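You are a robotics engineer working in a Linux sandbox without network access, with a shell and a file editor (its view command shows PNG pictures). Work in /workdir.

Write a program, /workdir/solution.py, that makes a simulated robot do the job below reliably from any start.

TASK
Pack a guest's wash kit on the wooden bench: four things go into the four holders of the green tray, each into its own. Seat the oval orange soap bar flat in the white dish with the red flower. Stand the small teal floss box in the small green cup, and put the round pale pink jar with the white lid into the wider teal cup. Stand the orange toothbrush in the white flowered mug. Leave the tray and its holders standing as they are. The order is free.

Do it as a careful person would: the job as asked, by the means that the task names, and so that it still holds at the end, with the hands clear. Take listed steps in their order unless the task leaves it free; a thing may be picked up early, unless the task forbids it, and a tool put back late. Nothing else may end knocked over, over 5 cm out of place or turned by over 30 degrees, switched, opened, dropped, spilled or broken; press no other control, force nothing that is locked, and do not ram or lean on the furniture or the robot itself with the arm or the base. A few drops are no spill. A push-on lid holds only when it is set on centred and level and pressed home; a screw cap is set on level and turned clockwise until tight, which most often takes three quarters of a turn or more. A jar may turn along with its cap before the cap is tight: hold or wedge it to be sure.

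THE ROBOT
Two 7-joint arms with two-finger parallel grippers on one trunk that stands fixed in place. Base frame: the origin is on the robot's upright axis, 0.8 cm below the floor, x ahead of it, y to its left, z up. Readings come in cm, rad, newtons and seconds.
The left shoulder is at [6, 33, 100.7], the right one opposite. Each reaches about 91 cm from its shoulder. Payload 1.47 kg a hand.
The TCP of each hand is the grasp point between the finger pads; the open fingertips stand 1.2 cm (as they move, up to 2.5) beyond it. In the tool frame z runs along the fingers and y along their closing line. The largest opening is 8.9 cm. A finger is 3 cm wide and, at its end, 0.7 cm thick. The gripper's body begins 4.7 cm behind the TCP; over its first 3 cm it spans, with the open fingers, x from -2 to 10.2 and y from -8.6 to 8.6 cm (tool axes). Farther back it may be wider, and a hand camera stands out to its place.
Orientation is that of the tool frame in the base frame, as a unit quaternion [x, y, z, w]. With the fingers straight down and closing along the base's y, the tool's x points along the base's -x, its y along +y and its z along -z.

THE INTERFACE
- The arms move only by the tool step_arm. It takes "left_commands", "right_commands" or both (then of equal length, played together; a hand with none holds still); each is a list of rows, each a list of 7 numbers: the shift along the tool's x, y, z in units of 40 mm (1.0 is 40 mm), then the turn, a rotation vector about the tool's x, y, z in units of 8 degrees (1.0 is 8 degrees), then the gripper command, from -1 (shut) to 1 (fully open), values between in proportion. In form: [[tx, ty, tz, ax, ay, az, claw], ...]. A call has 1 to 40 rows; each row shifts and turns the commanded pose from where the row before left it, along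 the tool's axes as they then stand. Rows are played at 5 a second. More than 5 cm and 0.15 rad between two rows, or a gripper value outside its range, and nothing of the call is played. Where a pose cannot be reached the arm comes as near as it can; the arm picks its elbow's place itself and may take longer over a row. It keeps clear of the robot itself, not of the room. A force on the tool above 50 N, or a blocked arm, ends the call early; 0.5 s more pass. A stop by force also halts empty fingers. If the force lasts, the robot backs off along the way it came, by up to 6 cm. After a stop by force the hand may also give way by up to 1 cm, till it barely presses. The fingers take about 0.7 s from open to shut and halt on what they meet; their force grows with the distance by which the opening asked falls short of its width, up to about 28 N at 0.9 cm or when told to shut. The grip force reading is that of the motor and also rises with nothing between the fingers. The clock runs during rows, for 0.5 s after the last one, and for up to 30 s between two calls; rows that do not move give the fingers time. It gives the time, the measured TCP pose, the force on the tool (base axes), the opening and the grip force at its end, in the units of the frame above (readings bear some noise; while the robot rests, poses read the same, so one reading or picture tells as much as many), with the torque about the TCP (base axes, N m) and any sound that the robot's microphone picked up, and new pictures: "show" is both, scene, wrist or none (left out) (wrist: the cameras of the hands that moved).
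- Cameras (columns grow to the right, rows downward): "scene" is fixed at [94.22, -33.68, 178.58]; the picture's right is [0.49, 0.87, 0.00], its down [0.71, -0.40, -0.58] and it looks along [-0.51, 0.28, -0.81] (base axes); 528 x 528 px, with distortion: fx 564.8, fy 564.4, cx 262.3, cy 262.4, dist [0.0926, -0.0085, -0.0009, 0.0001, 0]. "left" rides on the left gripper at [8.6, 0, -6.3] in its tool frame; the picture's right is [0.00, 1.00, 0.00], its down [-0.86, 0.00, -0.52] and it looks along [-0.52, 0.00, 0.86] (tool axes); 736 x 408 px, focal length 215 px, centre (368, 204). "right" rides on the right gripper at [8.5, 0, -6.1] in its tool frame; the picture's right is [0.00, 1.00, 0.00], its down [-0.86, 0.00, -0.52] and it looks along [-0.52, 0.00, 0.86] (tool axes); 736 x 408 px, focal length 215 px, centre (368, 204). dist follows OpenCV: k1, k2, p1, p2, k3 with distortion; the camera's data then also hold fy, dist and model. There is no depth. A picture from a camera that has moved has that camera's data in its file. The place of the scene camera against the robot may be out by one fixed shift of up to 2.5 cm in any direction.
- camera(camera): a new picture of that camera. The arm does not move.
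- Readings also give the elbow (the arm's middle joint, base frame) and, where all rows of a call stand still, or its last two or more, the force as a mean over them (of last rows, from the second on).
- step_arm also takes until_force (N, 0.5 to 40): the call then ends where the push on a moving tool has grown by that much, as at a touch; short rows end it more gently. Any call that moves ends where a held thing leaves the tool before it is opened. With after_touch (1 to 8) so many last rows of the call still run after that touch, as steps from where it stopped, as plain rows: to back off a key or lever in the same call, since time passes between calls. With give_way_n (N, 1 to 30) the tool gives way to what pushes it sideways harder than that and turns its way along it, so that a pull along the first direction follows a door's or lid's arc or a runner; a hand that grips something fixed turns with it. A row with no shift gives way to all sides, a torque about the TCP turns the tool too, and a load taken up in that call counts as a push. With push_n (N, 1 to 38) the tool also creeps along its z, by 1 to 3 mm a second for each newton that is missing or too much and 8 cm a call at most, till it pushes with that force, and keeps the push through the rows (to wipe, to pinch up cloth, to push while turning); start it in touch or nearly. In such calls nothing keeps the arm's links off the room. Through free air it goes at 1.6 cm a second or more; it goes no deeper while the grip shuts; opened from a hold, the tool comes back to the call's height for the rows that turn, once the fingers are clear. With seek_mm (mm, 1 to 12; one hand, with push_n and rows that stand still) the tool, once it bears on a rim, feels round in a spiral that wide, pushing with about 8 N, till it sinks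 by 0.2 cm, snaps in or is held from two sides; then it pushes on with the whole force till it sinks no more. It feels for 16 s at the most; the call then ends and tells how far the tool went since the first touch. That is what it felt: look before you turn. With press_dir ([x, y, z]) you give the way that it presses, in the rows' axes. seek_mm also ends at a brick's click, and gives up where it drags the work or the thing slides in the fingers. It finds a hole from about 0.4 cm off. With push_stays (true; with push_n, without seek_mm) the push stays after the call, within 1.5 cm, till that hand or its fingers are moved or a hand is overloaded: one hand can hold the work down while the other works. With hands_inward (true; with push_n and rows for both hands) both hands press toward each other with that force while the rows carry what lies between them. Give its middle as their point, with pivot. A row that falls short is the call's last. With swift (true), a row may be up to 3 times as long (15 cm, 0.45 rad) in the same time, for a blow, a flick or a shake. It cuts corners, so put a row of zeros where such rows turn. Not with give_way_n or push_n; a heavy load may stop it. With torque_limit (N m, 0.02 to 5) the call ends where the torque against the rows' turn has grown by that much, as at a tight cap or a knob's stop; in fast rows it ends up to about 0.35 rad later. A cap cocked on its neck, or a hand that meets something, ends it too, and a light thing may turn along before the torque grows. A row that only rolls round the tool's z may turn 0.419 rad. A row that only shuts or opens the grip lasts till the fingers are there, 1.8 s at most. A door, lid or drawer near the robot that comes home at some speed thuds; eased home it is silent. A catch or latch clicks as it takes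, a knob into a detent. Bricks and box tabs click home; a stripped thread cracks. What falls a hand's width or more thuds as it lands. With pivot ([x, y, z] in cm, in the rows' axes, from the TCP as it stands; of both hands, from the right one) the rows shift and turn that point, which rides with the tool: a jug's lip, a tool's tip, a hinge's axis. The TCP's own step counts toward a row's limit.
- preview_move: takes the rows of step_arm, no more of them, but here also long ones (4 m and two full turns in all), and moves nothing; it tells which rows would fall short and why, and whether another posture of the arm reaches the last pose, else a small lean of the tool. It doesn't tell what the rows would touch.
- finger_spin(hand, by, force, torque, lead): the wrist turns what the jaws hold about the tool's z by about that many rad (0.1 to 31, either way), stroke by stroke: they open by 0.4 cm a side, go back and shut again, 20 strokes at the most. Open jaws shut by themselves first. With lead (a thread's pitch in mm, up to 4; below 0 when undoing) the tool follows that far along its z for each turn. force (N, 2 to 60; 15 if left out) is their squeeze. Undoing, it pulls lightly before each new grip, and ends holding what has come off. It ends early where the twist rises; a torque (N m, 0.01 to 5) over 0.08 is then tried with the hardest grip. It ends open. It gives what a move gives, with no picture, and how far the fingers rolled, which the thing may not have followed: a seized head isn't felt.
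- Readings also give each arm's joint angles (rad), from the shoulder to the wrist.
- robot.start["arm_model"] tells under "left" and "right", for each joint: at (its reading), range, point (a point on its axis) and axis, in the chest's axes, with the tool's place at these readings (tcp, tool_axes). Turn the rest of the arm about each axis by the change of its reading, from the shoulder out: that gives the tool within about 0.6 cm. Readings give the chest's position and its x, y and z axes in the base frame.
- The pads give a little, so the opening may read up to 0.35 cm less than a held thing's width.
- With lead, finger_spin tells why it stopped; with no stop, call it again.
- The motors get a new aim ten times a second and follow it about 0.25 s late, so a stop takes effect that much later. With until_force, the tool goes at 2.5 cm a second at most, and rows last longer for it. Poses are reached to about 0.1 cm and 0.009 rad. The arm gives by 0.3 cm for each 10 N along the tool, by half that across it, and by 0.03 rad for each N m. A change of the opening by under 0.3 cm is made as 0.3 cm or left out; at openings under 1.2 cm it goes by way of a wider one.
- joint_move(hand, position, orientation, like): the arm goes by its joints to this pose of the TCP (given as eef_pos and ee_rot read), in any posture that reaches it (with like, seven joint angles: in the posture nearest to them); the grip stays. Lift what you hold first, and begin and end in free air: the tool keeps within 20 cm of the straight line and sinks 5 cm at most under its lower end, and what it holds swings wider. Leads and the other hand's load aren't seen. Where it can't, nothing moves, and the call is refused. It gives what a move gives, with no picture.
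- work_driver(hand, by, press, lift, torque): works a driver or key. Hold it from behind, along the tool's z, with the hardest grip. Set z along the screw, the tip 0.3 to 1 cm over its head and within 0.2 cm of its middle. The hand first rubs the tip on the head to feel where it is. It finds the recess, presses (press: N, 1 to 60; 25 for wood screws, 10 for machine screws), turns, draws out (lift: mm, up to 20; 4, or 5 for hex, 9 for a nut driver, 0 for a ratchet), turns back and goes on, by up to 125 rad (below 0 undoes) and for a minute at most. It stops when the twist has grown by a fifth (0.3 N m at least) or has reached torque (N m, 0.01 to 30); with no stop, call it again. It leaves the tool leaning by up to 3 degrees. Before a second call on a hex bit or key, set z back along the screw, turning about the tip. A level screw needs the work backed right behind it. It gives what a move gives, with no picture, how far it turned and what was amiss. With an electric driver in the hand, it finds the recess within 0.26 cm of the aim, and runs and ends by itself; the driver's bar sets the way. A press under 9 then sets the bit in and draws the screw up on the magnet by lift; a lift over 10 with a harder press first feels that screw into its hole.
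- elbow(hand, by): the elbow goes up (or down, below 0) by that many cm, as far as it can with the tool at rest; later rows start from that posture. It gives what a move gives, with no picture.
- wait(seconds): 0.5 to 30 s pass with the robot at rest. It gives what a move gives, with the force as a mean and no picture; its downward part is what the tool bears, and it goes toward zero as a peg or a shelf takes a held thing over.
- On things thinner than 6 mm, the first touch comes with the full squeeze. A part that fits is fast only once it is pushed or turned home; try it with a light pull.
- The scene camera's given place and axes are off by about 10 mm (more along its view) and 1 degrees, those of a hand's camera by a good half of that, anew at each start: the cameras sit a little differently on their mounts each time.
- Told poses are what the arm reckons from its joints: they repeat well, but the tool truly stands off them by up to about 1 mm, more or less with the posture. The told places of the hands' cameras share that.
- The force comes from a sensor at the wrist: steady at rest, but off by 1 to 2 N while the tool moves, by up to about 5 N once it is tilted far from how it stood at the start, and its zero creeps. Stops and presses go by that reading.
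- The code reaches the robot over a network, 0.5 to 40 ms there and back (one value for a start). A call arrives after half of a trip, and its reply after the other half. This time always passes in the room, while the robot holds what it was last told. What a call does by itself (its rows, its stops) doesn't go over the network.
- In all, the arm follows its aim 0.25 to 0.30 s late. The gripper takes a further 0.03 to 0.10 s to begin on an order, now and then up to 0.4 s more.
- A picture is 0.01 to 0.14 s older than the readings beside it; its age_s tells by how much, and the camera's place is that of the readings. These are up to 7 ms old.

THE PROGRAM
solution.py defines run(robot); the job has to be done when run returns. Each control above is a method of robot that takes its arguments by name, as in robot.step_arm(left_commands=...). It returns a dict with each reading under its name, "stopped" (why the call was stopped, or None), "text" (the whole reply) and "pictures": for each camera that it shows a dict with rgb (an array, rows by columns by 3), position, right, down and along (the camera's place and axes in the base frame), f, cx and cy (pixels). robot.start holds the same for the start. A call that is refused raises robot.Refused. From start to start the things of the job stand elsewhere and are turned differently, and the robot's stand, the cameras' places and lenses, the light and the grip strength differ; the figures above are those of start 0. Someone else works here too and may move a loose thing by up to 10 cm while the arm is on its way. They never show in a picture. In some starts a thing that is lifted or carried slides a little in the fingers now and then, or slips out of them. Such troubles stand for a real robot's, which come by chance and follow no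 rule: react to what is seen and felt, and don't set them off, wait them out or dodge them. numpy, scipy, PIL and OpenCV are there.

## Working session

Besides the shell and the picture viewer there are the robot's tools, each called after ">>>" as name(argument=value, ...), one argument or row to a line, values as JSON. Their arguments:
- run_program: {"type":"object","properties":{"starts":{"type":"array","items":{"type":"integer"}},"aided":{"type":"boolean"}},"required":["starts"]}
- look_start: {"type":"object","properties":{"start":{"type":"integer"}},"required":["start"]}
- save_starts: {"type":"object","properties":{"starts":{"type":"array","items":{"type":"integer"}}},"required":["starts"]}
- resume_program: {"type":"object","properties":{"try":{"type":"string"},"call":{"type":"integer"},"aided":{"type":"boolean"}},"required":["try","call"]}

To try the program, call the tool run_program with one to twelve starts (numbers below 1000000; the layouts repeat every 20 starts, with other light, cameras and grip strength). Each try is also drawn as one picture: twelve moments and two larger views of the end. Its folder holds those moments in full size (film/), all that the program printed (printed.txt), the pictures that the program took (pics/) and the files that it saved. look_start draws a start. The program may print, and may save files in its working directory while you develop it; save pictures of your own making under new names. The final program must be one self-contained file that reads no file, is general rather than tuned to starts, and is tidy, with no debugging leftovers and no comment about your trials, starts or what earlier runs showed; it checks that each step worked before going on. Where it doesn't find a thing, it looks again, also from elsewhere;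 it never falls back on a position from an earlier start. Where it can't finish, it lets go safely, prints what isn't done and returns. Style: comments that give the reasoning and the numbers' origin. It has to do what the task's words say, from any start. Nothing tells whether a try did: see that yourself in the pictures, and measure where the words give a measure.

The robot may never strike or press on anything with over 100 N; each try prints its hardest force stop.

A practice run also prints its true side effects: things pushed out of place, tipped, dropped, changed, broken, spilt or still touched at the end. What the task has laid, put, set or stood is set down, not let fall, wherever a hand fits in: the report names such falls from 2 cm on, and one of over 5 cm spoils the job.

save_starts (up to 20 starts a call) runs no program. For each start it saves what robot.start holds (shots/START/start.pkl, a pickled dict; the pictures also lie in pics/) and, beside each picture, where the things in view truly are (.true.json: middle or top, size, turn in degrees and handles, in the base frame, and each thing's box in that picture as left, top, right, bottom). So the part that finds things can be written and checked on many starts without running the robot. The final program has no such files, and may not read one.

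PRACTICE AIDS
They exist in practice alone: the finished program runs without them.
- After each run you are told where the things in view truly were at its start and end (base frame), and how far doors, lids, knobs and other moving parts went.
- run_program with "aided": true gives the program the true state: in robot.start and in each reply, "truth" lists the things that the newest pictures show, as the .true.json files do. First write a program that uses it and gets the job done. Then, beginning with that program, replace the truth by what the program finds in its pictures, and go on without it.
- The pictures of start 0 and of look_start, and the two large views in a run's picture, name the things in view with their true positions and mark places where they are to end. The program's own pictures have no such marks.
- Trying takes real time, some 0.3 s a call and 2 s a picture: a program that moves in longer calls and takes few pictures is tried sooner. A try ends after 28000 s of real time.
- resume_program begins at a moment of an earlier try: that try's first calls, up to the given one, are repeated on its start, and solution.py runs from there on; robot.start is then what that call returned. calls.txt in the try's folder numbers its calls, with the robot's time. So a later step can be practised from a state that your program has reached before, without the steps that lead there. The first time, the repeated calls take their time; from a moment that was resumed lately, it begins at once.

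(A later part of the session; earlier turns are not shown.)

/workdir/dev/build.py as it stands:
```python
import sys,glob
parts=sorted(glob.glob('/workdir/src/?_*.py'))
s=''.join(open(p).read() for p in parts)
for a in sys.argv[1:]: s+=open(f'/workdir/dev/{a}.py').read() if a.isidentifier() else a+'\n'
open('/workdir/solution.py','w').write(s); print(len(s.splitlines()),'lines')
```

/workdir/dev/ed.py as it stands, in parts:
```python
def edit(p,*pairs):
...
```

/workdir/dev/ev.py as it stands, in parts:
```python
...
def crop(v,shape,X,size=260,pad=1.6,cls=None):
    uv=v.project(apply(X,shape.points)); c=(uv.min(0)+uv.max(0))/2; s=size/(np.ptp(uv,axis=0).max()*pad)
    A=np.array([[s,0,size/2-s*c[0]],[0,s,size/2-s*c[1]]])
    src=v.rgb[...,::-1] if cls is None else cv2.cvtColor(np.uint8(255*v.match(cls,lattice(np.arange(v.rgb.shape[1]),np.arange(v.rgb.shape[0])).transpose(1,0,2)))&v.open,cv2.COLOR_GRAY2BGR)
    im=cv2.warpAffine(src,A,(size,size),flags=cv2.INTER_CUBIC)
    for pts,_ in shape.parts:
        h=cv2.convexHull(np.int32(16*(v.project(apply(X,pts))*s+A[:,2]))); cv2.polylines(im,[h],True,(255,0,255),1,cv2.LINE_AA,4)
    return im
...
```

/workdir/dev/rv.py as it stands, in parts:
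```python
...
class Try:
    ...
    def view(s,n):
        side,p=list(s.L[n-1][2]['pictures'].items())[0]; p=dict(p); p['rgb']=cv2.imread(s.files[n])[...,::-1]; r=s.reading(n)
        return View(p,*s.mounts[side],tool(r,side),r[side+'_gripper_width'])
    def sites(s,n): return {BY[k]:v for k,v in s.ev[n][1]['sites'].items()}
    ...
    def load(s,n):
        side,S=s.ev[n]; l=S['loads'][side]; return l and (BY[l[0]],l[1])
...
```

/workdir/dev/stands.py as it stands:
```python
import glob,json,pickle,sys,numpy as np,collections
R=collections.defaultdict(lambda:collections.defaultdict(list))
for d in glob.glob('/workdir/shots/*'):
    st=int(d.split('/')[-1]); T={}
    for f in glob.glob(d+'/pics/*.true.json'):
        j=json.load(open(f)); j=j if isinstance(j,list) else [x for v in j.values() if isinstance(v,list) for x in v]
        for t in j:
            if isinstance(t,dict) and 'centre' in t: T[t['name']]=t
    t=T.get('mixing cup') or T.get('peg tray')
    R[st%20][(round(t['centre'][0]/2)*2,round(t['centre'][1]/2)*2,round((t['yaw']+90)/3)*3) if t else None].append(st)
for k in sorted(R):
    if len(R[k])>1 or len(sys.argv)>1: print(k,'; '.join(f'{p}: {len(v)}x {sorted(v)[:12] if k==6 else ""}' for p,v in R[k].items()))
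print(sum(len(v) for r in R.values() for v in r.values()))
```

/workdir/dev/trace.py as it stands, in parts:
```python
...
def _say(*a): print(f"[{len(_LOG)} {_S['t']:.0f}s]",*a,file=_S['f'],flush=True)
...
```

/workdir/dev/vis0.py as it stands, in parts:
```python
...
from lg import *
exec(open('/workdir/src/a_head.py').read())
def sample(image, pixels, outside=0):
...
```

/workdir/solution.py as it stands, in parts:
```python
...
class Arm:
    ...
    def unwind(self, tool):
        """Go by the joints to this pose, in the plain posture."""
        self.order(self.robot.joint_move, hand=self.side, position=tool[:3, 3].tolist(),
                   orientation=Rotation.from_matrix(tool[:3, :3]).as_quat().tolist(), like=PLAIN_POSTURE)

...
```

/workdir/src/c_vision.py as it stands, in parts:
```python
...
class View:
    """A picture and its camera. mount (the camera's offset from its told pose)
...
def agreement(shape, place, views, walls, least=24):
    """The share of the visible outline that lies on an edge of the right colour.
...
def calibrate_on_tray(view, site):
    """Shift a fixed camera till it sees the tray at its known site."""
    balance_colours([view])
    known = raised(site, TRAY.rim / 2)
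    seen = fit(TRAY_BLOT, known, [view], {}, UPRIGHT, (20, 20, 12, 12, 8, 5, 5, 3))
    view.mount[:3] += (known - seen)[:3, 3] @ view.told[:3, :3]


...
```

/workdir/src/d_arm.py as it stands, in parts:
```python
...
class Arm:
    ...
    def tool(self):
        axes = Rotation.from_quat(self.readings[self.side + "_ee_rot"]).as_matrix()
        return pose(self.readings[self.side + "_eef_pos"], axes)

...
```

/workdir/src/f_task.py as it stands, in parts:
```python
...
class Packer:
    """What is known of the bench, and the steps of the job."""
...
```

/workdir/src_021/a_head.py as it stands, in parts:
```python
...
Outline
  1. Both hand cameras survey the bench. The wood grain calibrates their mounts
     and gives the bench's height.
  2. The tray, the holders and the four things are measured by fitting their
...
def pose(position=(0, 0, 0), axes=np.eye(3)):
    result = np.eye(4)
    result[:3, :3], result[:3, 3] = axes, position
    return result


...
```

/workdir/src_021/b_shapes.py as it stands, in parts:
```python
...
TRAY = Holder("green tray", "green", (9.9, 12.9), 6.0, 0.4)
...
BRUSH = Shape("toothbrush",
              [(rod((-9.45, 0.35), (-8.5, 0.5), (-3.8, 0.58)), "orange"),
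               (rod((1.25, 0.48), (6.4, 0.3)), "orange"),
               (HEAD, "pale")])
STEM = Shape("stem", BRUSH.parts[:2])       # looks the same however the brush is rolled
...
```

>>> run_program(
  starts=[3006,2026,2106,2126,2146,80006],
  aided=true,
)

```text
start 3006: the program ran to its end; ended at 286 s after 168 calls; force stops 0; side effects: none; picture: runs/033_start3006/film.png
truly, at the start (base frame, cm): dental floss box middle [65.2, 9.0, 89.0], turned -138.0 degrees; dosing cup top [44.1, 35.5, 87.5], turned -49.0 degrees; honey soap bar middle [50.5, 69.3, 88.1], turned -68.0 degrees; flower dish top [36.7, 45.5, 87.6], turned 41.0 degrees; lip balm jar middle [23.7, 58.1, 88.5], turned -49.0 degrees; mixing cup middle [43.5, 52.9, 90.6], turned -49.0 degrees; toothbrush middle [65.0, 32.8, 87.4], turned 57.0 degrees; dosing cup middle [44.1, 35.5, 90.1], turned -49.0 degrees; flowered soap dish middle [36.7, 45.5, 88.2], turned 41.0 degrees; flowered tooth mug middle [51.7, 42.0, 92.3], turned -49.0 degrees; peg tray middle [43.3, 44.7, 89.6], turned -49.0 degrees; lip balm jar lid middle [23.7, 58.1, 90.0], turned -49.0 degrees
truly, at the end (base frame, cm): dental floss box middle [44.0, 35.5, 89.9], turned 180.0 degrees; honey soap bar middle [36.7, 45.7, 89.1], turned -49.0 degrees; flower dish top [36.7, 45.5, 87.6], turned 41.0 degrees; lip balm jar middle [43.5, 52.8, 89.4], turned -70.0 degrees; mixing cup middle [43.5, 52.9, 90.6], turned -49.0 degrees; toothbrush middle [50.5, 43.2, 96.6], turned 137.0 degrees; comb middle [31.0, 89.7, 86.8], turned -54.0 degrees; toothbrush middle [38.1, 94.8, 87.4], turned -46.0 degrees; open tin of wood wax middle [18.3, 97.8, 87.7], turned -49.0 degrees; waxing pad middle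 [26.2, 105.4, 88.1]; toothbrush middle [7.6, 77.5, 87.2], turned -49.0 degrees; battery tester switch middle [53.9, 75.5, 89.0], turned to -7.0 degrees (shut -7.0, open 7.0); battery tester middle [54.9, 78.7, 88.3], turned -49.0 degrees; ultraviolet steriliser start button middle [51.0, 99.7, 88.8], slid to -0.0 (shut 0.0, open 0.3); battery middle [57.4, 69.6, 89.2], turned -49.0 degrees; lip balm jar lid middle [43.5, 52.8, 90.9], turned -70.0 degrees
truly, parts that move: battery tester switch turns from -7 (shut) to 7 (open) degrees: -7 at the start, -7 to -7 on the way, -7 at the end; battery tester bay spring contact slides from 0 (shut) to 3 (open) mm: -0 at the start, -0 to -0 on the way, -0 at the end; wax warmer dial turns from 0 (shut) to 180 (open) degrees: 0 at the start, 0 to 0 on the way, 0 at the end; right bench top drawer slides from 0 (shut) to 343 (open) mm: 0 at the start, 0 to 0 on the way, 0 at the end; ultraviolet steriliser start button slides from 0 (shut) to 3 (open) mm: -0 at the start, -0 to -0 on the way, -0 at the end

start 2026: the program ran to its end; ended at 275 s after 162 calls; force stops 0; side effects: none; picture: runs/033_start2026/film.png
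truly, at the start (base frame, cm): dental floss box middle [65.2, 9.0, 88.9], turned -138.0 degrees; dosing cup top [44.1, 35.5, 87.4], turned -49.0 degrees; honey soap bar middle [50.5, 69.3, 88.0], turned -68.0 degrees; flower dish top [36.7, 45.5, 87.5], turned 41.0 degrees; lip balm jar middle [23.7, 58.1, 88.3], turned -49.0 degrees; mixing cup middle [43.5, 52.9, 90.4], turned -49.0 degrees; toothbrush middle [65.0, 32.8, 87.3], turned 57.0 degrees; flowered soap dish middle [36.7, 45.5, 88.1], turned 41.0 degrees; dosing cup middle [44.1, 35.5, 89.9], turned -49.0 degrees; flowered tooth mug middle [51.7, 42.0, 92.1], turned -49.0 degrees; peg tray middle [43.3, 44.7, 89.5], turned -49.0 degrees; lip balm jar lid middle [23.7, 58.1, 89.8], turned -49.0 degrees
truly, at the end (base frame, cm): dental floss box middle [44.0, 35.3, 89.8], turned -180.0 degrees; dosing cup top [44.1, 35.4, 87.4], turned -49.0 degrees; honey soap bar middle [36.7, 45.5, 89.0], turned -50.0 degrees; flower dish top [36.7, 45.5, 87.5], turned 41.0 degrees; lip balm jar middle [43.6, 53.7, 89.2], turned -70.0 degrees; mixing cup middle [43.6, 53.7, 90.4], turned -49.0 degrees; toothbrush middle [53.1, 41.2, 96.4], turned -31.0 degrees; comb middle [31.0, 89.7, 86.7], turned -54.0 degrees; toothbrush middle [38.1, 94.8, 87.3], turned -46.0 degrees; open tin of wood wax middle [18.3, 97.8, 87.6], turned -49.0 degrees; waxing pad middle [26.2, 105.4, 88.0]; toothbrush middle [7.6, 77.5, 87.1], turned -49.0 degrees; battery tester switch middle [53.9, 75.5, 88.9], turned to -7.0 degrees (shut -7.0, open 7.0); battery tester middle [54.9, 78.7, 88.1], turned -49.0 degrees; ultraviolet steriliser start button middle [51.0, 99.7, 88.7], slid to -0.0 (shut 0.0, open 0.3); lip balm jar lid middle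 [43.6, 53.7, 90.7], turned -70.0 degrees
truly, parts that move: left bench top drawer slides from 0 (shut) to 343 (open) mm: 0 at the start, 0 to 0 on the way, 0 at the end; battery tester switch turns from -7 (shut) to 7 (open) degrees: -7 at the start, -7 to -7 on the way, -7 at the end; battery tester bay spring contact slides from 0 (shut) to 3 (open) mm: -0 at the start, -0 to -0 on the way, -0 at the end; right bench top drawer slides from 0 (shut) to 343 (open) mm: 0 at the start, 0 to 0 on the way, 0 at the end; ultraviolet steriliser start button slides from 0 (shut) to 3 (open) mm: -0 at the start, -0 to -0 on the way, -0 at the end

start 2106: the program ran to its end; ended at 279 s after 179 calls; force stops 0; side effects: none; picture: runs/033_start2106/film.png
truly, at the start (base frame, cm): dental floss box middle [65.2, 9.0, 89.4], turned -138.0 degrees; dosing cup top [44.1, 35.5, 87.9], turned -49.0 degrees; honey soap bar middle [50.5, 69.3, 88.5], turned -68.0 degrees; flower dish top [36.6, 45.6, 88.0], turned 41.0 degrees; lip balm jar middle [23.7, 58.1, 88.8], turned -49.0 degrees; mixing cup middle [43.5, 52.9, 90.9], turned -49.0 degrees; toothbrush middle [65.0, 32.8, 87.8], turned 57.0 degrees; rose mug top [51.6, 42.1, 88.0], turned -49.0 degrees; flowered soap dish middle [36.6, 45.6, 88.5], turned 41.0 degrees; lip balm jar lid middle [23.7, 58.1, 90.3], turned -49.0 degrees; peg tray middle [43.3, 44.7, 90.0], turned -49.0 degrees; dosing cup middle [44.1, 35.5, 90.4], turned -49.0 degrees; flowered tooth mug middle [51.6, 42.1, 92.6], turned -49.0 degrees; measuring jug middle [62.7, 55.4, 93.0], turned -39.0 degrees
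truly, at the end (base frame, cm): dental floss box middle [44.0, 35.4, 90.3], turned -180.0 degrees; dosing cup top [44.0, 35.4, 87.9], turned -48.0 degrees; honey soap bar middle [36.6, 45.6, 89.5], turned -50.0 degrees; flower dish top [36.6, 45.6, 88.0], turned 41.0 degrees; lip balm jar middle [43.5, 52.9, 89.7], turned -68.0 degrees; mixing cup middle [43.5, 52.9, 90.9], turned -49.0 degrees; toothbrush middle [50.5, 43.3, 96.9], turned 138.0 degrees; rose mug top [51.6, 42.1, 88.0], turned -49.0 degrees; comb middle [31.0, 89.7, 87.2], turned -54.0 degrees; toothbrush middle [38.1, 94.9, 87.8], turned -46.0 degrees; open tin of wood wax middle [18.2, 97.8, 88.1], turned -49.0 degrees; toothbrush middle [7.5, 77.5, 87.5], turned -49.0 degrees; waxing pad middle [26.2, 105.5, 88.5]; battery tester switch middle [53.9, 75.5, 89.3], turned to -7.0 degrees (shut -7.0, open 7.0); battery tester middle [54.9, 78.7, 88.6], turned -49.0 degrees; ultraviolet steriliser start button middle [51.0, 99.7, 89.1], slid to -0.0 (shut 0.0, open 0.3)
truly, parts that move: left bench top drawer slides from 0 (shut) to 343 (open) mm: 0 at the start, 0 to 0 on the way, 0 at the end; battery tester switch turns from -7 (shut) to 7 (open) degrees: -7 at the start, -7 to -7 on the way, -7 at the end; battery tester bay spring contact slides from 0 (shut) to 3 (open) mm: -0 at the start, -0 to -0 on the way, -0 at the end; right bench top drawer slides from 0 (shut) to 343 (open) mm: 0 at the start, 0 to 0 on the way, 0 at the end; ultraviolet steriliser start button slides from 0 (shut) to 3 (open) mm: -0 at the start, -0 to -0 on the way, -0 at the end

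start 2126: the program ran to its end; ended at 316 s after 197 calls; force stops 0; side effects: none; picture: runs/033_start2126/film.png
truly, at the start (base frame, cm): dental floss box middle [65.2, 9.0, 89.4], turned -138.0 degrees; dosing cup top [44.1, 35.5, 87.9], turned -49.0 degrees; honey soap bar middle [50.5, 69.3, 88.5], turned -68.0 degrees; flower dish top [36.7, 45.5, 88.0], turned 41.0 degrees; lip balm jar middle [23.7, 58.1, 88.8], turned -49.0 degrees; mixing cup middle [43.5, 52.9, 90.9], turned -49.0 degrees; toothbrush middle [65.0, 32.8, 87.8], turned 57.0 degrees; flowered soap dish middle [36.7, 45.5, 88.5], turned 41.0 degrees; lip balm jar lid middle [23.7, 58.1, 90.3], turned -49.0 degrees; dosing cup middle [44.1, 35.5, 90.4], turned -49.0 degrees; peg tray middle [43.3, 44.7, 90.0], turned -49.0 degrees; flowered tooth mug middle [51.7, 42.0, 92.6], turned -49.0 degrees
truly, at the end (base frame, cm): dental floss box middle [44.2, 35.5, 90.3], turned 180.0 degrees; dosing cup top [44.2, 35.5, 87.9], turned -49.0 degrees; honey soap bar middle [36.5, 45.7, 89.5], turned -48.0 degrees; flower dish top [36.7, 45.5, 88.0], turned 41.0 degrees; lip balm jar middle [43.3, 52.8, 89.7], turned -75.0 degrees; mixing cup middle [43.4, 52.8, 90.9], turned -48.0 degrees; toothbrush middle [50.5, 43.2, 96.9], turned 137.0 degrees; comb middle [31.0, 89.7, 87.2], turned -54.0 degrees; toothbrush middle [38.1, 94.8, 87.8], turned -46.0 degrees; open tin of wood wax middle [18.3, 97.8, 88.1], turned -49.0 degrees; waxing pad middle [26.2, 105.4, 88.5]; toothbrush middle [7.6, 77.5, 87.5], turned -49.0 degrees; battery tester switch middle [53.9, 75.5, 89.3], turned to -7.0 degrees (shut -7.0, open 7.0); battery tester middle [54.9, 78.7, 88.6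], turned -49.0 degrees; battery middle [57.4, 69.6, 89.5], turned -49.0 degrees; lip balm jar lid middle [43.3, 52.8, 91.2], turned -75.0 degrees
truly, parts that move: left bench top drawer slides from 0 (shut) to 343 (open) mm: 0 at the start, 0 to 0 on the way, 0 at the end; battery tester switch turns from -7 (shut) to 7 (open) degrees: -7 at the start, -7 to -7 on the way, -7 at the end; battery tester bay spring contact slides from 0 (shut) to 3 (open) mm: -0 at the start, -0 to -0 on the way, -0 at the end; right bench top drawer slides from 0 (shut) to 343 (open) mm: 0 at the start, 0 to 0 on the way, 0 at the end

start 2146: the program ran to its end; ended at 292 s after 179 calls; force stops 0; side effects: none; picture: runs/033_start2146/film.png
truly, at the start (base frame, cm): dental floss box middle [65.2, 9.0, 89.0], turned -138.0 degrees; honey soap bar middle [50.5, 69.3, 88.1], turned -68.0 degrees; flower dish top [36.7, 45.5, 87.6], turned 41.0 degrees; lip balm jar middle [23.7, 58.1, 88.5], turned -49.0 degrees; mixing cup middle [43.5, 52.9, 90.6], turned -49.0 degrees; toothbrush middle [65.0, 32.8, 87.4], turned 57.0 degrees; flowered soap dish middle [36.7, 45.5, 88.2], turned 41.0 degrees; dosing cup middle [44.1, 35.5, 90.1], turned -49.0 degrees; lip balm jar lid middle [23.7, 58.1, 90.0], turned -49.0 degrees; peg tray middle [43.3, 44.7, 89.6], turned -49.0 degrees; flowered tooth mug middle [51.7, 42.0, 92.3], turned -49.0 degrees
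truly, at the end (base frame, cm): dental floss box middle [44.0, 35.5, 89.9], turned 180.0 degrees; honey soap bar middle [36.5, 45.4, 89.1], turned -49.0 degrees; flower dish top [36.7, 45.5, 87.6], turned 41.0 degrees; lip balm jar middle [43.6, 53.2, 89.4], turned -68.0 degrees; mixing cup middle [43.5, 53.2, 90.6], turned -49.0 degrees; toothbrush middle [52.4, 43.5, 96.6], turned 63.0 degrees; comb middle [31.0, 89.7, 86.8], turned -54.0 degrees; toothbrush middle [38.1, 94.8, 87.4], turned -46.0 degrees; open tin of wood wax middle [18.3, 97.8, 87.7], turned -49.0 degrees; waxing pad middle [26.2, 105.4, 88.1]; toothbrush middle [7.6, 77.5, 87.2], turned -49.0 degrees; battery tester switch middle [53.9, 75.5, 89.0], turned to -7.0 degrees (shut -7.0, open 7.0); battery tester middle [54.9, 78.7, 88.3], turned -49.0 degrees; ultraviolet steriliser start button middle [51.0, 99.7, 88.8], slid to -0.0 (shut 0.0, open 0.3); battery middle [57.4, 69.6, 89.2], turned -49.0 degrees; lip balm jar lid middle [43.6, 53.2, 90.9], turned -68.0 degrees
truly, parts that move: left bench top drawer slides from 0 (shut) to 343 (open) mm: 0 at the start, 0 to 0 on the way, 0 at the end; battery tester switch turns from -7 (shut) to 7 (open) degrees: -7 at the start, -7 to -7 on the way, -7 at the end; battery tester bay spring contact slides from 0 (shut) to 3 (open) mm: -0 at the start, -0 to -0 on the way, -0 at the end; wax warmer dial turns from 0 (shut) to 180 (open) degrees: 0 at the start, 0 to 0 on the way, 0 at the end; right bench top drawer slides from 0 (shut) to 343 (open) mm: 0 at the start, 0 to 0 on the way, 0 at the end; ultraviolet steriliser start button slides from 0 (shut) to 3 (open) mm: -0 at the start, -0 to -0 on the way, -0 at the end

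start 80006: the program ran to its end; ended at 267 s after 161 calls; force stops 0; side effects: none; picture: runs/033_start80006/film.png
truly, at the start (base frame, cm): dental floss box middle [65.2, 9.0, 89.0], turned -138.0 degrees; honey soap bar middle [50.5, 69.3, 88.1], turned -68.0 degrees; flower dish top [36.7, 45.5, 87.6], turned 41.0 degrees; lip balm jar middle [23.7, 58.1, 88.5], turned -49.0 degrees; mixing cup middle [43.5, 52.9, 90.6], turned -49.0 degrees; toothbrush middle [65.0, 32.8, 87.4], turned 57.0 degrees; rose mug top [51.7, 42.0, 87.6], turned -49.0 degrees; flowered soap dish middle [36.7, 45.5, 88.2], turned 41.0 degrees; lip balm jar lid middle [23.7, 58.1, 90.0], turned -49.0 degrees; dosing cup middle [44.1, 35.5, 90.1], turned -49.0 degrees; peg tray middle [43.3, 44.7, 89.6], turned -49.0 degrees; flowered tooth mug middle [51.7, 42.0, 92.3], turned -49.0 degrees
truly, at the end (base frame, cm): dental floss box middle [44.0, 35.4, 89.9], turned -180.0 degrees; honey soap bar middle [36.7, 45.6, 89.1], turned -50.0 degrees; flower dish top [36.7, 45.5, 87.6], turned 41.0 degrees; lip balm jar middle [43.6, 53.6, 89.4], turned -77.0 degrees; mixing cup middle [43.6, 53.6, 90.6], turned -49.0 degrees; toothbrush middle [53.1, 41.1, 96.6], turned -31.0 degrees; rose mug top [51.7, 42.0, 87.6], turned -49.0 degrees; comb middle [31.0, 89.7, 86.8], turned -54.0 degrees; toothbrush middle [38.1, 94.8, 87.4], turned -46.0 degrees; open tin of wood wax middle [18.3, 97.8, 87.7], turned -49.0 degrees; waxing pad middle [26.2, 105.4, 88.1]; toothbrush middle [7.6, 77.5, 87.2], turned -49.0 degrees; battery tester switch middle [53.9, 75.5, 89.0], turned to -7.0 degrees (shut -7.0, open 7.0); battery tester middle [54.9, 78.7, 88.3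], turned -49.0 degrees; ultraviolet steriliser start button middle [51.0, 99.7, 88.8], slid to -0.0 (shut 0.0, open 0.3); battery middle [57.4, 69.6, 89.2], turned -49.0 degrees
truly, parts that move: left bench top drawer slides from 0 (shut) to 343 (open) mm: 0 at the start, 0 to 0 on the way, 0 at the end; battery tester switch turns from -7 (shut) to 7 (open) degrees: -7 at the start, -7 to -7 on the way, -7 at the end; battery tester bay spring contact slides from 0 (shut) to 3 (open) mm: -0 at the start, -0 to -0 on the way, -0 at the end; right bench top drawer slides from 0 (shut) to 343 (open) mm: 0 at the start, 0 to 0 on the way, 0 at the end; ultraviolet steriliser start button slides from 0 (shut) to 3 (open) mm: -0 at the start, -0 to -0 on the way, -0 at the end
```

```bash
cd /workdir/dev && python sm.py 33 8; grep -h "tray check" ../runs/033*/out.txt; for s in 3006 2026 2106 2126 2146 80006; do echo $s; grep  "plan tooth\|load belief.* 10[0-9]\.\|lowered.*mug" ../runs/033_start$s/out.txt | sed 's/\[ *[0-9.]* *[0-9.]* *10[0-9.]* *\]//g'; done
```

```text
== 2026 OK 162 calls
== 2106 OK 179 calls
   [42 75s] stop: stopped in row 6 (left hand): the held thing left the tool; the commanded pose is now the
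   The jar: it slipped from the fingers.
== 2126 OK 197 calls
   [42 77s] stop: stopped in row 6 (left hand): the held thing left the tool; the commanded pose is now the
   The jar: it slipped from the fingers.
   [59 100s] SLID jar [-0.07  0.08  0.95] tilt 1 vs 0 w 5.21
   [62 104s] load belief 0.59 [43.36 52.71 98.42] err [0.06 0.11 0.92] dyaw -74 tilt 1 fit 0.87 [43.36 52.72 97.79] err [0.06 0.12 0.29] dyaw -74 tilt 1 turned 7 7 TAKEN
   [64 106s] SLID jar [-0.08  0.08  0.34] tilt 6 vs 0 w 5.21
   [89 147s] SLID soap bar [-0.04  0.1   0.18] tilt 9 vs 0 w 6.27
   [116 186s] stop: stopped in row 7 (left hand): the held thing left the tool; the commanded pose is now the
   The floss box: it slipped from the fingers.
== 2146 OK 179 calls
   The toothbrush: it is no longer where it was seen.
== 3006 OK 168 calls
== 80006 OK 161 calls
[165 266s] tray check 0.67 0.32 4.1
[45 83s] tray check 0.52 0.09 4.7
3006
[123 208s] plan toothbrush left 9.1 w0.8 (-126,0,56)
[137 237s] load belief 0.24  err [-0.1   0.12 -0.07] dyaw 1 tilt 72 fit 0.25  err [ 0.39 -0.38  0.13] dyaw 0 tilt 72 turned 8 8 
[143 251s] lowered True flowered mug [50.95 42.65] (-57,-72,58) short 0.16
Done: the toothbrush is in the flowered mug.
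2026
[118 192s] plan toothbrush left 6.9 w0.8 (-125,-8,53)
[131 223s] load belief 0.61  err [ 0.19 -0.04 -0.08] dyaw 1 tilt 72 fit 0.64  err [ 0.46 -0.2   1.02] dyaw 1 tilt 72 turned 0 0 
[137 238s] lowered True flowered mug [52.06 41.68] (139,-80,26) short 0.00
Done: the toothbrush is in the flowered mug.
2106
[134 203s] plan toothbrush left 9.1 w0.8 (-126,0,56)
[148 232s] load belief 0.16  err [ 0.12 -0.23  0.1 ] dyaw 0 tilt 75 fit 0.17  err [ 0.58 -0.69  0.16] dyaw 1 tilt 75 turned 11 11 
[154 245s] lowered True flowered mug [51.   42.55] (-57,-72,58) short 0.24
Done: the toothbrush is in the flowered mug.
2126
[152 235s] plan toothbrush left 9.1 w0.8 (-126,0,56)
[166 266s] load belief 0.15  err [-0.17  0.11 -0.13] dyaw 0 tilt 72 fit 0.18  err [ 0.37 -0.43  0.16] dyaw 0 tilt 72 turned 7 7 
[172 281s] lowered True flowered mug [50.95 42.69] (-57,-72,58) short 0.05
Done: the toothbrush is in the flowered mug.
2146
[118 191s] plan toothbrush left 9.1 w0.8 (-126,0,56)
[135 220s] plan toothbrush left 4.3 w0.8 (63,-15,57)
[148 243s] load belief 0.58  err [ 0.08  0.13 -0.14] dyaw -0 tilt 72 fit 0.69  err [-0.02 -0.05  0.09] dyaw -0 tilt 72 turned 1 1 
[154 258s] lowered True flowered mug [51.9  42.59] (48,57,32) short -0.03
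Done: the toothbrush is in the flowered mug.
80006
[117 185s] plan toothbrush left 7.1 w0.8 (-125,-8,53)
[130 216s] load belief 0.46  err [ 0.17 -0.12 -0.09] dyaw 0 tilt 72 fit 0.58  err [ 0.87 -0.53  1.13] dyaw 0 tilt 72 turned 2 2 
[136 230s] lowered True flowered mug [52.06 41.67] (139,-80,26) short 0.07
Done: the toothbrush is in the flowered mug.
```

```bash
cd /workdir/dev && cat > t9.py <<'E'
from rv import *
ims=[]
for st,n in ((2126,166),(2026,131),(80006,130)):
    T=Try(33,st); sh,held=T.load(n); own=T.view(n); X=own.tool@held
    def sv(k,m,c): 
        p=dict(T.L[k-1][2]['pictures']['scene']); p['rgb']=cv2.imread(T.files[k])[...,::-1]; return View(p,m,c)
    k=[i+1 for i,l in enumerate(T.L) if 'scene' in l[2].get('pictures',{})]
    f=sv(k[0],np.zeros(6),np.zeros(2)); calibrate_on_tray(f,T.sites(n)[TRAY]); v=sv(n-1,f.mount,f.cast)
    print(st,agreement(STEM,X,[own],{}),agreement(STEM,X,[v],{}))
    ims.append(np.hstack([cv2.resize(v.rgb[...,::-1],(330,330)),crop(v,BRUSH,X,330,2.2),cv2.resize(own.rgb[...,::-1],(595,330))]))
cv2.imwrite('../view/a.png',np.vstack(ims))
E
python t9.py
```

```text
2126 0.5956330330105482 0.0
2026 0.5532240591824117 0.6230489400923886
80006 0.5190933003622108 0.44654878691916644
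```

View /workdir/view/a.png

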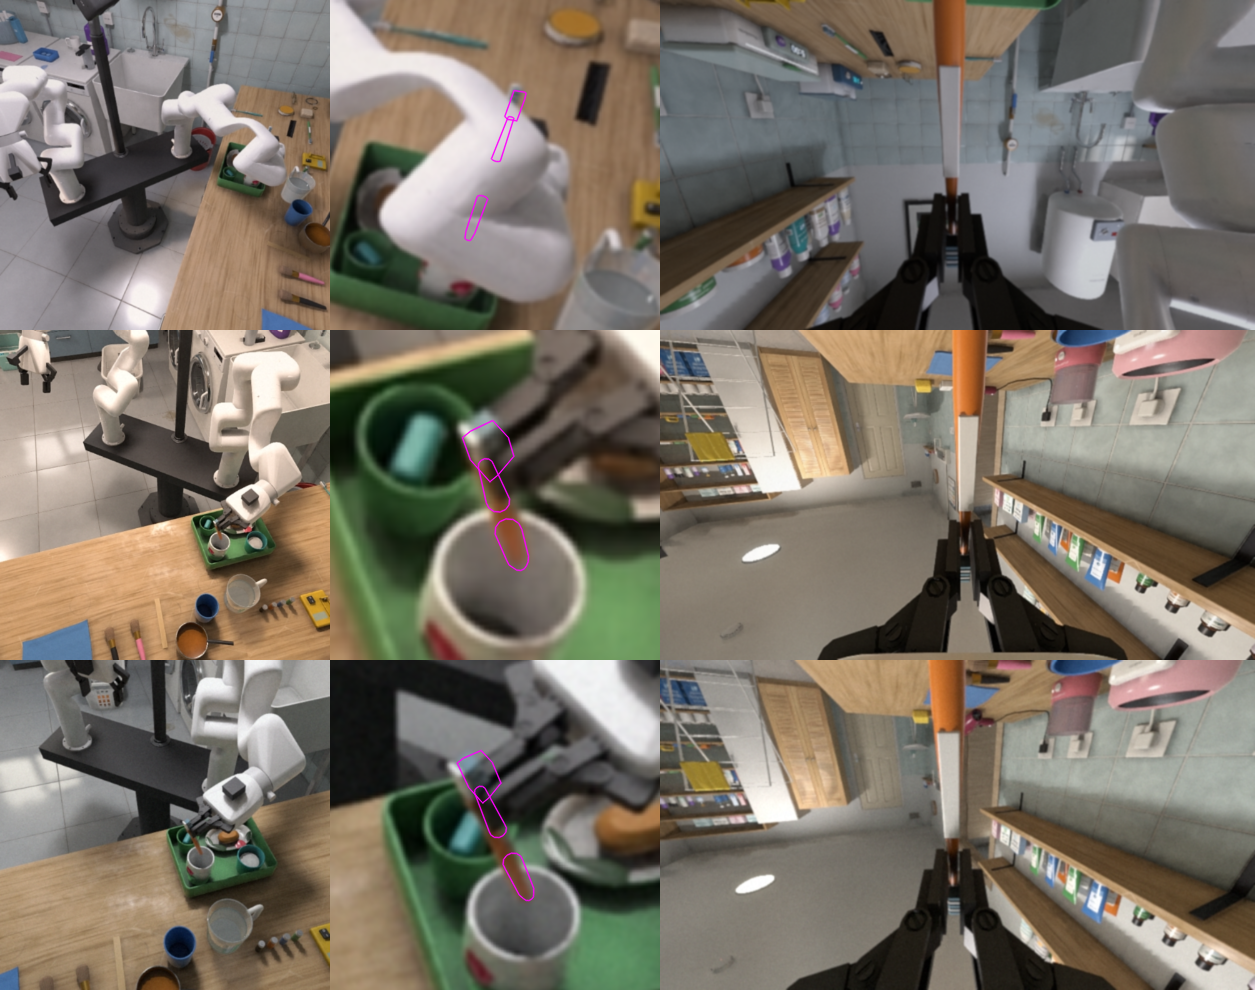

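```bash
cd /workdir/dev && (ASKEW=-45 timeout 550 python mc.py move 2 > /tmp/a.txt & ASKEW=45 timeout 550 python mc.py move 3 > /tmp/b.txt; wait; tail -8 /tmp/a.txt; tail -8 /tmp/b.txt)
```

```text
12 soap bar [90.  2.] tray [ 6. 55.] yaw 74 NONE
[(('floss box', 'direct'), 33), (('floss box', 'fetch'), 7), (('jar', 'direct'), 40), (('soap bar', 'direct'), 38), (('soap bar', 'fetch'), 1), (('soap bar', 'none'), 1), (('toothbrush', 'direct'), 37), (('toothbrush', 'fetch'), 3)]
[(('floss box', 'direct'), 58), (('floss box', 'fetch'), 2), (('jar', 'direct'), 60), (('soap bar', 'direct'), 52), (('soap bar', 'fetch'), 8), (('toothbrush', 'direct'), 48), (('toothbrush', 'fetch'), 12)]
```

>>> save_starts(
  starts=[510000,510001,510002,510003,510004,510005,510030,510007,510008,510009,510010,510011,510012,510013,510014,510015,510016,510017,510018,510019],
)

```text
shots/510000: start.pkl, pics/000_scene.true.json, pics/000_right.true.json, pics/000_left.true.json
shots/510001: start.pkl, pics/000_scene.true.json, pics/000_right.true.json, pics/000_left.true.json
shots/510002: start.pkl, pics/000_scene.true.json, pics/000_right.true.json, pics/000_left.true.json
shots/510003: start.pkl, pics/000_scene.true.json, pics/000_right.true.json, pics/000_left.true.json
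shots/510004: start.pkl, pics/000_scene.true.json, pics/000_right.true.json, pics/000_left.true.json
shots/510005: start.pkl, pics/000_scene.true.json, pics/000_right.true.json, pics/000_left.true.json
shots/510030: start.pkl, pics/000_scene.true.json, pics/000_right.true.json, pics/000_left.true.json
shots/510007: start.pkl, pics/000_scene.true.json, pics/000_right.true.json, pics/000_left.true.json
shots/510008: start.pkl, pics/000_scene.true.json, pics/000_right.true.json, pics/000_left.true.json
shots/510009: start.pkl, pics/000_scene.true.json, pics/000_right.true.json, pics/000_left.true.json
shots/510010: start.pkl, pics/000_scene.true.json, pics/000_right.true.json, pics/000_left.true.json
shots/510011: start.pkl, pics/000_scene.true.json, pics/000_right.true.json, pics/000_left.true.json
shots/510012: start.pkl, pics/000_scene.true.json, pics/000_right.true.json, pics/000_left.true.json
shots/510013: start.pkl, pics/000_scene.true.json, pics/000_right.true.json, pics/000_left.true.json
shots/510014: start.pkl, pics/000_scene.true.json, pics/000_right.true.json, pics/000_left.true.json
shots/510015: start.pkl, pics/000_scene.true.json, pics/000_right.true.json, pics/000_left.true.json
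shots/510016: start.pkl, pics/000_scene.true.json, pics/000_right.true.json, pics/000_left.true.json
shots/510017: start.pkl, pics/000_scene.true.json, pics/000_right.true.json, pics/000_left.true.json
shots/510018: start.pkl, pics/000_scene.true.json, pics/000_right.true.json, pics/000_left.true.json
shots/510019: start.pkl, pics/000_scene.true.json, pics/000_right.true.json, pics/000_left.true.json
```

>>> save_starts(
  starts=[720000,720001,720002,720003,720004,720005,720030,720007,720008,720009,720010,720011,720012,720013,720014,720015,720016,720017,720018,720019],
)

```text
shots/720000: start.pkl, pics/000_scene.true.json, pics/000_right.true.json, pics/000_left.true.json
shots/720001: start.pkl, pics/000_scene.true.json, pics/000_right.true.json, pics/000_left.true.json
shots/720002: start.pkl, pics/000_scene.true.json, pics/000_right.true.json, pics/000_left.true.json
shots/720003: start.pkl, pics/000_scene.true.json, pics/000_right.true.json, pics/000_left.true.json
shots/720004: start.pkl, pics/000_scene.true.json, pics/000_right.true.json, pics/000_left.true.json
shots/720005: start.pkl, pics/000_scene.true.json, pics/000_right.true.json, pics/000_left.true.json
shots/720030: start.pkl, pics/000_scene.true.json, pics/000_right.true.json, pics/000_left.true.json
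shots/720007: start.pkl, pics/000_scene.true.json, pics/000_right.true.json, pics/000_left.true.json
shots/720008: start.pkl, pics/000_scene.true.json, pics/000_right.true.json, pics/000_left.true.json
shots/720009: start.pkl, pics/000_scene.true.json, pics/000_right.true.json, pics/000_left.true.json
shots/720010: start.pkl, pics/000_scene.true.json, pics/000_right.true.json, pics/000_left.true.json
shots/720011: start.pkl, pics/000_scene.true.json, pics/000_right.true.json, pics/000_left.true.json
shots/720012: start.pkl, pics/000_scene.true.json, pics/000_right.true.json, pics/000_left.true.json
shots/720013: start.pkl, pics/000_scene.true.json, pics/000_right.true.json, pics/000_left.true.json
shots/720014: start.pkl, pics/000_scene.true.json, pics/000_right.true.json, pics/000_left.true.json
shots/720015: start.pkl, pics/000_scene.true.json, pics/000_right.true.json, pics/000_left.true.json
shots/720016: start.pkl, pics/000_scene.true.json, pics/000_right.true.json, pics/000_left.true.json
shots/720017: start.pkl, pics/000_scene.true.json, pics/000_right.true.json, pics/000_left.true.json
shots/720018: start.pkl, pics/000_scene.true.json, pics/000_right.true.json, pics/000_left.true.json
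shots/720019: start.pkl, pics/000_scene.true.json, pics/000_right.true.json, pics/000_left.true.json
```

>>> save_starts(
  starts=[930000,930001,930002,930003,930004,930005,930030,930007,930008,930009,930010,930011,930012,930013,930014,930015,930016,930017,930018,930019],
)

```text
shots/930000: start.pkl, pics/000_scene.true.json, pics/000_right.true.json, pics/000_left.true.json
shots/930001: start.pkl, pics/000_scene.true.json, pics/000_right.true.json, pics/000_left.true.json
shots/930002: start.pkl, pics/000_scene.true.json, pics/000_right.true.json, pics/000_left.true.json
shots/930003: start.pkl, pics/000_scene.true.json, pics/000_right.true.json, pics/000_left.true.json
shots/930004: start.pkl, pics/000_scene.true.json, pics/000_right.true.json, pics/000_left.true.json
shots/930005: start.pkl, pics/000_scene.true.json, pics/000_right.true.json, pics/000_left.true.json
shots/930030: start.pkl, pics/000_scene.true.json, pics/000_right.true.json, pics/000_left.true.json
shots/930007: start.pkl, pics/000_scene.true.json, pics/000_right.true.json, pics/000_left.true.json
shots/930008: start.pkl, pics/000_scene.true.json, pics/000_right.true.json, pics/000_left.true.json
shots/930009: start.pkl, pics/000_scene.true.json, pics/000_right.true.json, pics/000_left.true.json
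shots/930010: start.pkl, pics/000_scene.true.json, pics/000_right.true.json, pics/000_left.true.json
shots/930011: start.pkl, pics/000_scene.true.json, pics/000_right.true.json, pics/000_left.true.json
shots/930012: start.pkl, pics/000_scene.true.json, pics/000_right.true.json, pics/000_left.true.json
shots/930013: start.pkl, pics/000_scene.true.json, pics/000_right.true.json, pics/000_left.true.json
shots/930014: start.pkl, pics/000_scene.true.json, pics/000_right.true.json, pics/000_left.true.json
shots/930015: start.pkl, pics/000_scene.true.json, pics/000_right.true.json, pics/000_left.true.json
shots/930016: start.pkl, pics/000_scene.true.json, pics/000_right.true.json, pics/000_left.true.json
shots/930017: start.pkl, pics/000_scene.true.json, pics/000_right.true.json, pics/000_left.true.json
shots/930018: start.pkl, pics/000_scene.true.json, pics/000_right.true.json, pics/000_left.true.json
shots/930019: start.pkl, pics/000_scene.true.json, pics/000_right.true.json, pics/000_left.true.json
```

```bash
cd /workdir/dev && python stands.py; cat > blind.py <<'E'

# dev: the first two looks for the tray fail; stop after the survey
_ft=find_tray; _N=[0]
def find_tray(V):
    r=_ft(V); _N[0]+=1; _say('find_tray',None if r is None else r[:3,3]); return r if _N[0]>2 else None
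Packer.pack=lambda P,sh:False
E
cd .. && python dev/build.py trace blind
```

```text
6 (68, 6, -3): 10x [6, 1006, 2006, 2066, 2086, 2166, 6006, 7006, 41026, 81006]; (44, 52, 42): 9x [406, 2026, 2046, 2106, 2126, 2146, 3006, 5006, 80006]
14 (56, 12, 3): 9x ; (66, 12, 3): 8x 
260
1724 lines
```

>>> run_program(
  starts=[3006,5014],
  aided=true,
)

```text
start 3006: the program ran to its end; ended at 87 s after 43 calls; force stops 0; side effects: none; picture: runs/037_start3006/film.png
truly, at the start (base frame, cm): dental floss box middle [65.2, 9.0, 89.0], turned -138.0 degrees; dosing cup top [44.1, 35.5, 87.5], turned -49.0 degrees; honey soap bar middle [50.5, 69.3, 88.1], turned -68.0 degrees; flower dish top [36.7, 45.5, 87.6], turned 41.0 degrees; lip balm jar middle [23.7, 58.1, 88.5], turned -49.0 degrees; mixing cup middle [43.5, 52.9, 90.6], turned -49.0 degrees; toothbrush middle [65.0, 32.8, 87.4], turned 57.0 degrees; dosing cup middle [44.1, 35.5, 90.1], turned -49.0 degrees; flowered soap dish middle [36.7, 45.5, 88.2], turned 41.0 degrees; flowered tooth mug middle [51.7, 42.0, 92.3], turned -49.0 degrees; peg tray middle [43.3, 44.7, 89.6], turned -49.0 degrees; lip balm jar lid middle [23.7, 58.1, 90.0], turned -49.0 degrees
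truly, at the end (base frame, cm): dental floss box middle [65.2, 9.0, 89.0], turned -138.0 degrees; dosing cup top [44.1, 35.5, 87.5], turned -49.0 degrees; honey soap bar middle [50.5, 69.3, 88.1], turned -68.0 degrees; flower dish top [36.7, 45.5, 87.6], turned 41.0 degrees; lip balm jar middle [23.7, 58.1, 88.5], turned -49.0 degrees; mixing cup middle [43.5, 52.9, 90.6], turned -49.0 degrees; toothbrush middle [65.0, 32.8, 87.4], turned 57.0 degrees; rose mug top [51.7, 42.0, 87.6], turned -49.0 degrees; comb middle [31.0, 89.7, 86.8], turned -54.0 degrees; toothbrush middle [38.1, 94.8, 87.4], turned -46.0 degrees; open tin of wood wax middle [18.3, 97.8, 87.7], turned -49.0 degrees; toothbrush middle [7.6, 77.5, 87.2], turned -49.0 degrees; lip balm jar lid middle [23.7, 58.1, 90.0], turned -49.0 degrees; battery tester switch middle [53.9, 75.5, 89.0], turned to -7.0 degrees (shut -7.0, open 7.0); battery tester middle [54.9, 78.7, 88.3], turned -49.0 degrees; battery middle [57.4, 69.6, 89.2], turned -49.0 degrees
truly, parts that move: left bench top drawer slides from 0 (shut) to 343 (open) mm: 0 at the start, 0 to 0 on the way, 0 at the end; battery tester switch turns from -7 (shut) to 7 (open) degrees: -7 at the start, -7 to -7 on the way, -7 at the end; battery tester bay spring contact slides from 0 (shut) to 3 (open) mm: -0 at the start, -0 to -0 on the way, -0 at the end

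start 5014: the program ran to its end; ended at 80 s after 40 calls; force stops 0; side effects: none; picture: runs/037_start5014/film.png
truly, at the start (base frame, cm): dental floss box middle [67.3, -27.1, 87.9], turned -65.0 degrees; dosing cup top [54.7, -1.2, 86.4], turned -88.0 degrees; honey soap bar middle [75.6, 24.0, 87.0], turned -110.0 degrees; flower dish top [55.3, 11.4, 86.5], turned 2.0 degrees; lip balm jar middle [53.1, 29.3, 87.4], turned -88.0 degrees; mixing cup middle [65.2, 12.7, 89.5], turned -88.0 degrees; toothbrush middle [71.4, -15.3, 86.3], turned 52.0 degrees; rose mug top [64.7, -0.8, 86.5], turned -88.0 degrees; lip balm jar lid middle [53.1, 29.3, 88.9], turned -88.0 degrees; flowered soap dish middle [55.3, 11.4, 87.1], turned 2.0 degrees
truly, at the end (base frame, cm): dental floss box middle [67.3, -27.1, 87.9], turned -65.0 degrees; dosing cup top [54.7, -1.2, 86.4], turned -88.0 degrees; honey soap bar middle [75.6, 24.0, 87.0], turned -110.0 degrees; flower dish top [55.3, 11.4, 86.5], turned 2.0 degrees; lip balm jar middle [53.1, 29.3, 87.4], turned -88.0 degrees; mixing cup middle [65.2, 12.7, 89.5], turned -88.0 degrees; toothbrush middle [71.4, -15.3, 86.3], turned 52.0 degrees; rose mug top [64.7, -0.8, 86.5], turned -88.0 degrees; lip balm jar lid middle [53.1, 29.3, 88.9], turned -88.0 degrees; toothbrush middle [52.7, 54.5, 86.1], turned -88.0 degrees; dosing cup middle [54.7, -1.2, 89.0], turned -88.0 degrees; flowered tooth mug middle [64.7, -0.8, 91.2], turned -88.0 degrees; flowered soap dish middle [55.3, 11.4, 87.1], turned 2.0 degrees; comb middle [78.6, 49.3, 85.7], turned -93.0 degrees; open tin of wood wax middle [73.8, 63.6, 86.6], turned -88.0 degrees; wax spatula middle [83.2, -26.1, 85.7], turned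 -92.0 degrees
truly, parts that move: left bench top drawer slides from 0 (shut) to 343 (open) mm: 0 at the start, 0 to 0 on the way, 0 at the end; battery tester switch turns from -7 (shut) to 7 (open) degrees: -7 at the start, -7 to -7 on the way, -7 at the end
```

```bash
cd /workdir && grep -h "find_tray\|The \|calibrated\|holders" runs/037*/out.txt; python dev/build.py && awk 'length>120' solution.py | head; python -c "import ast;ast.parse(open('solution.py').read())"; grep -n -i "start [0-9]\|trial\|\brun [0-9]\|debug\|pickle\|open(" solution.py; diff <(cat src_021/f_task.py) src/f_task.py | grep '^>' | sed -n 1,200p | cut -c3- | tail -32; cp solution.py solution_038.py; rm -rf src_038; cp -r src src_038
```

```text
[5 7s] find_tray [42.73 43.42 87.86]
[10 13s] find_tray [43.06 42.45 88.68]
[15 17s] find_tray [42.74 42.19 88.76]
[27 42s] calibrated [-0.54 -0.16  0.87  0.21 -0.5   0.64] level 86.63 86.6
[42 77s] calibrated [-0.59 -0.22  0.8   0.1  -0.46  0.59] level 86.68 86.6
[42 77s] holders tray [0.  0.2] dish [0.  0.1] cup [-0.1  0. ] cup [-0.  -0.1] mug [-0.2  0.1]
[3 0s] find_tray [58.27  4.23 87.23]
[8 14s] find_tray [58.36  4.23 86.88]
[13 18s] find_tray [58.5   4.27 87.27]
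[26 43s] calibrated [ 0.2  -0.06 -0.41  0.58 -0.01 -0.41] level 85.57 85.5
[39 70s] calibrated [ 0.08  0.21  0.18 -0.27 -0.41 -0.16] level 85.59 85.5
[39 70s] holders tray [0.1 0. ] dish [ 0.  -0.1] cup [-0.  0.] cup [-0.1 -0.1] mug [-0.1 -0. ]
1629 lines
        self.make_way(arm)
    def scene_view(self):
        return View(self.robot.camera(camera="scene")["pictures"]["scene"], self.scene.mount, self.scene.cast)

            self.scene = self.scene_view()
            tray = find_tray([self.scene] + [arm.view() for arm in self.arms])
        """Calibrate the cameras from that height, and find the bench's top and what is on it."""
        # Where the robot stands askew, one arm works alone. A hand that leans by 20 degrees reaches 81 cm.
        reaches = {arm: np.linalg.norm(tray[:3, 3] - arm.shoulder) for arm in self.arms}
        self.arms = [arm for arm in self.arms if reaches[arm] <= max(81, min(reaches.values()))]
        for arm, side in ((self.arms[0], 1), (self.arms[-1], -1)):
            beside = tray @ pose((2, 27 * side, 0))
            views = [self.look(arm, apply(beside, (x, y * side, 0)), height, yaw * side, tilt)
            levels.append(calibrate(views, beside[:3, 3]))
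            raise Setback("the bench's height differs between the two sides of the tray")
        calibrate_on_tray(self.scene, self.sites[TRAY])
            score, place = self.search(shape, self.views, apply(tray, (8, 0, 0)), (30, 70))
        rough = likely_places(TRAY_BLOT, views, self.sites[TRAY], (30, 30), 1, 1.0)[0][1]
        rough = likely_places(DISH_SHAPE, views, raised(self.sites[TRAY], TRAY.floor), (12, 14), 1)[0][1]
        guesses = likely_places(shape, views, self.on_bench(middle), span)
            yield self.on_bench(spot)
            self.make_way(plan.arm)
            # The hand's own camera sees the pads' plane edge on, so a slide needs a view from aside.
            aside = [other.view() for other in self.arms if other is not arm] or [self.scene_view()]
            tray, believed = self.fit_tray(aside), raised(self.sites[TRAY], TRAY.rim / 2)
            if distance(tray, believed) > 1.5 and fits_better(TRAY_SHAPE, tray, believed, aside):
            if self.load_has_slid(arm, [arm.view()] + aside) or again:
            self.measure_holders([self.look(arm, apply(self.sites[TRAY], (0, y, 0)), 32) for y in (-6, 6)])
        for arm in self.arms:
            with reporting(f"The {arm.side} hand"):
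                if arm.twisted:
                    arm.unwind(pose(arm.tool[:3, 3]) @ pointing_down(0, 30))
```

```bash
cd /workdir/dev && cat > e3.py <<'E'
from ed import edit
edit('f_task.py',
('''                if arm.twisted:
                    arm.unwind(pose(arm.tool[:3, 3])''','''                if arm.twisted:     # the hands begin in free air, so there is room to unwind on the spot
                    arm.unwind(pose(arm.tool[:3, 3])'''))
edit('a_head.py',
('  1. Both hand cameras survey the bench. The wood grain calibrates their mounts\n     and gives the bench\'s height.',
 '  1. The hands that reach the tray survey the bench. The wood grain calibrates\n     their cameras\' mounts and gives the bench\'s height.'))
E
python e3.py; cd ..; python dev/build.py && awk 'length>120' solution.py; cp solution.py solution_038.py; rm -rf src_038; cp -r src src_038
```

```text
1629 lines
```

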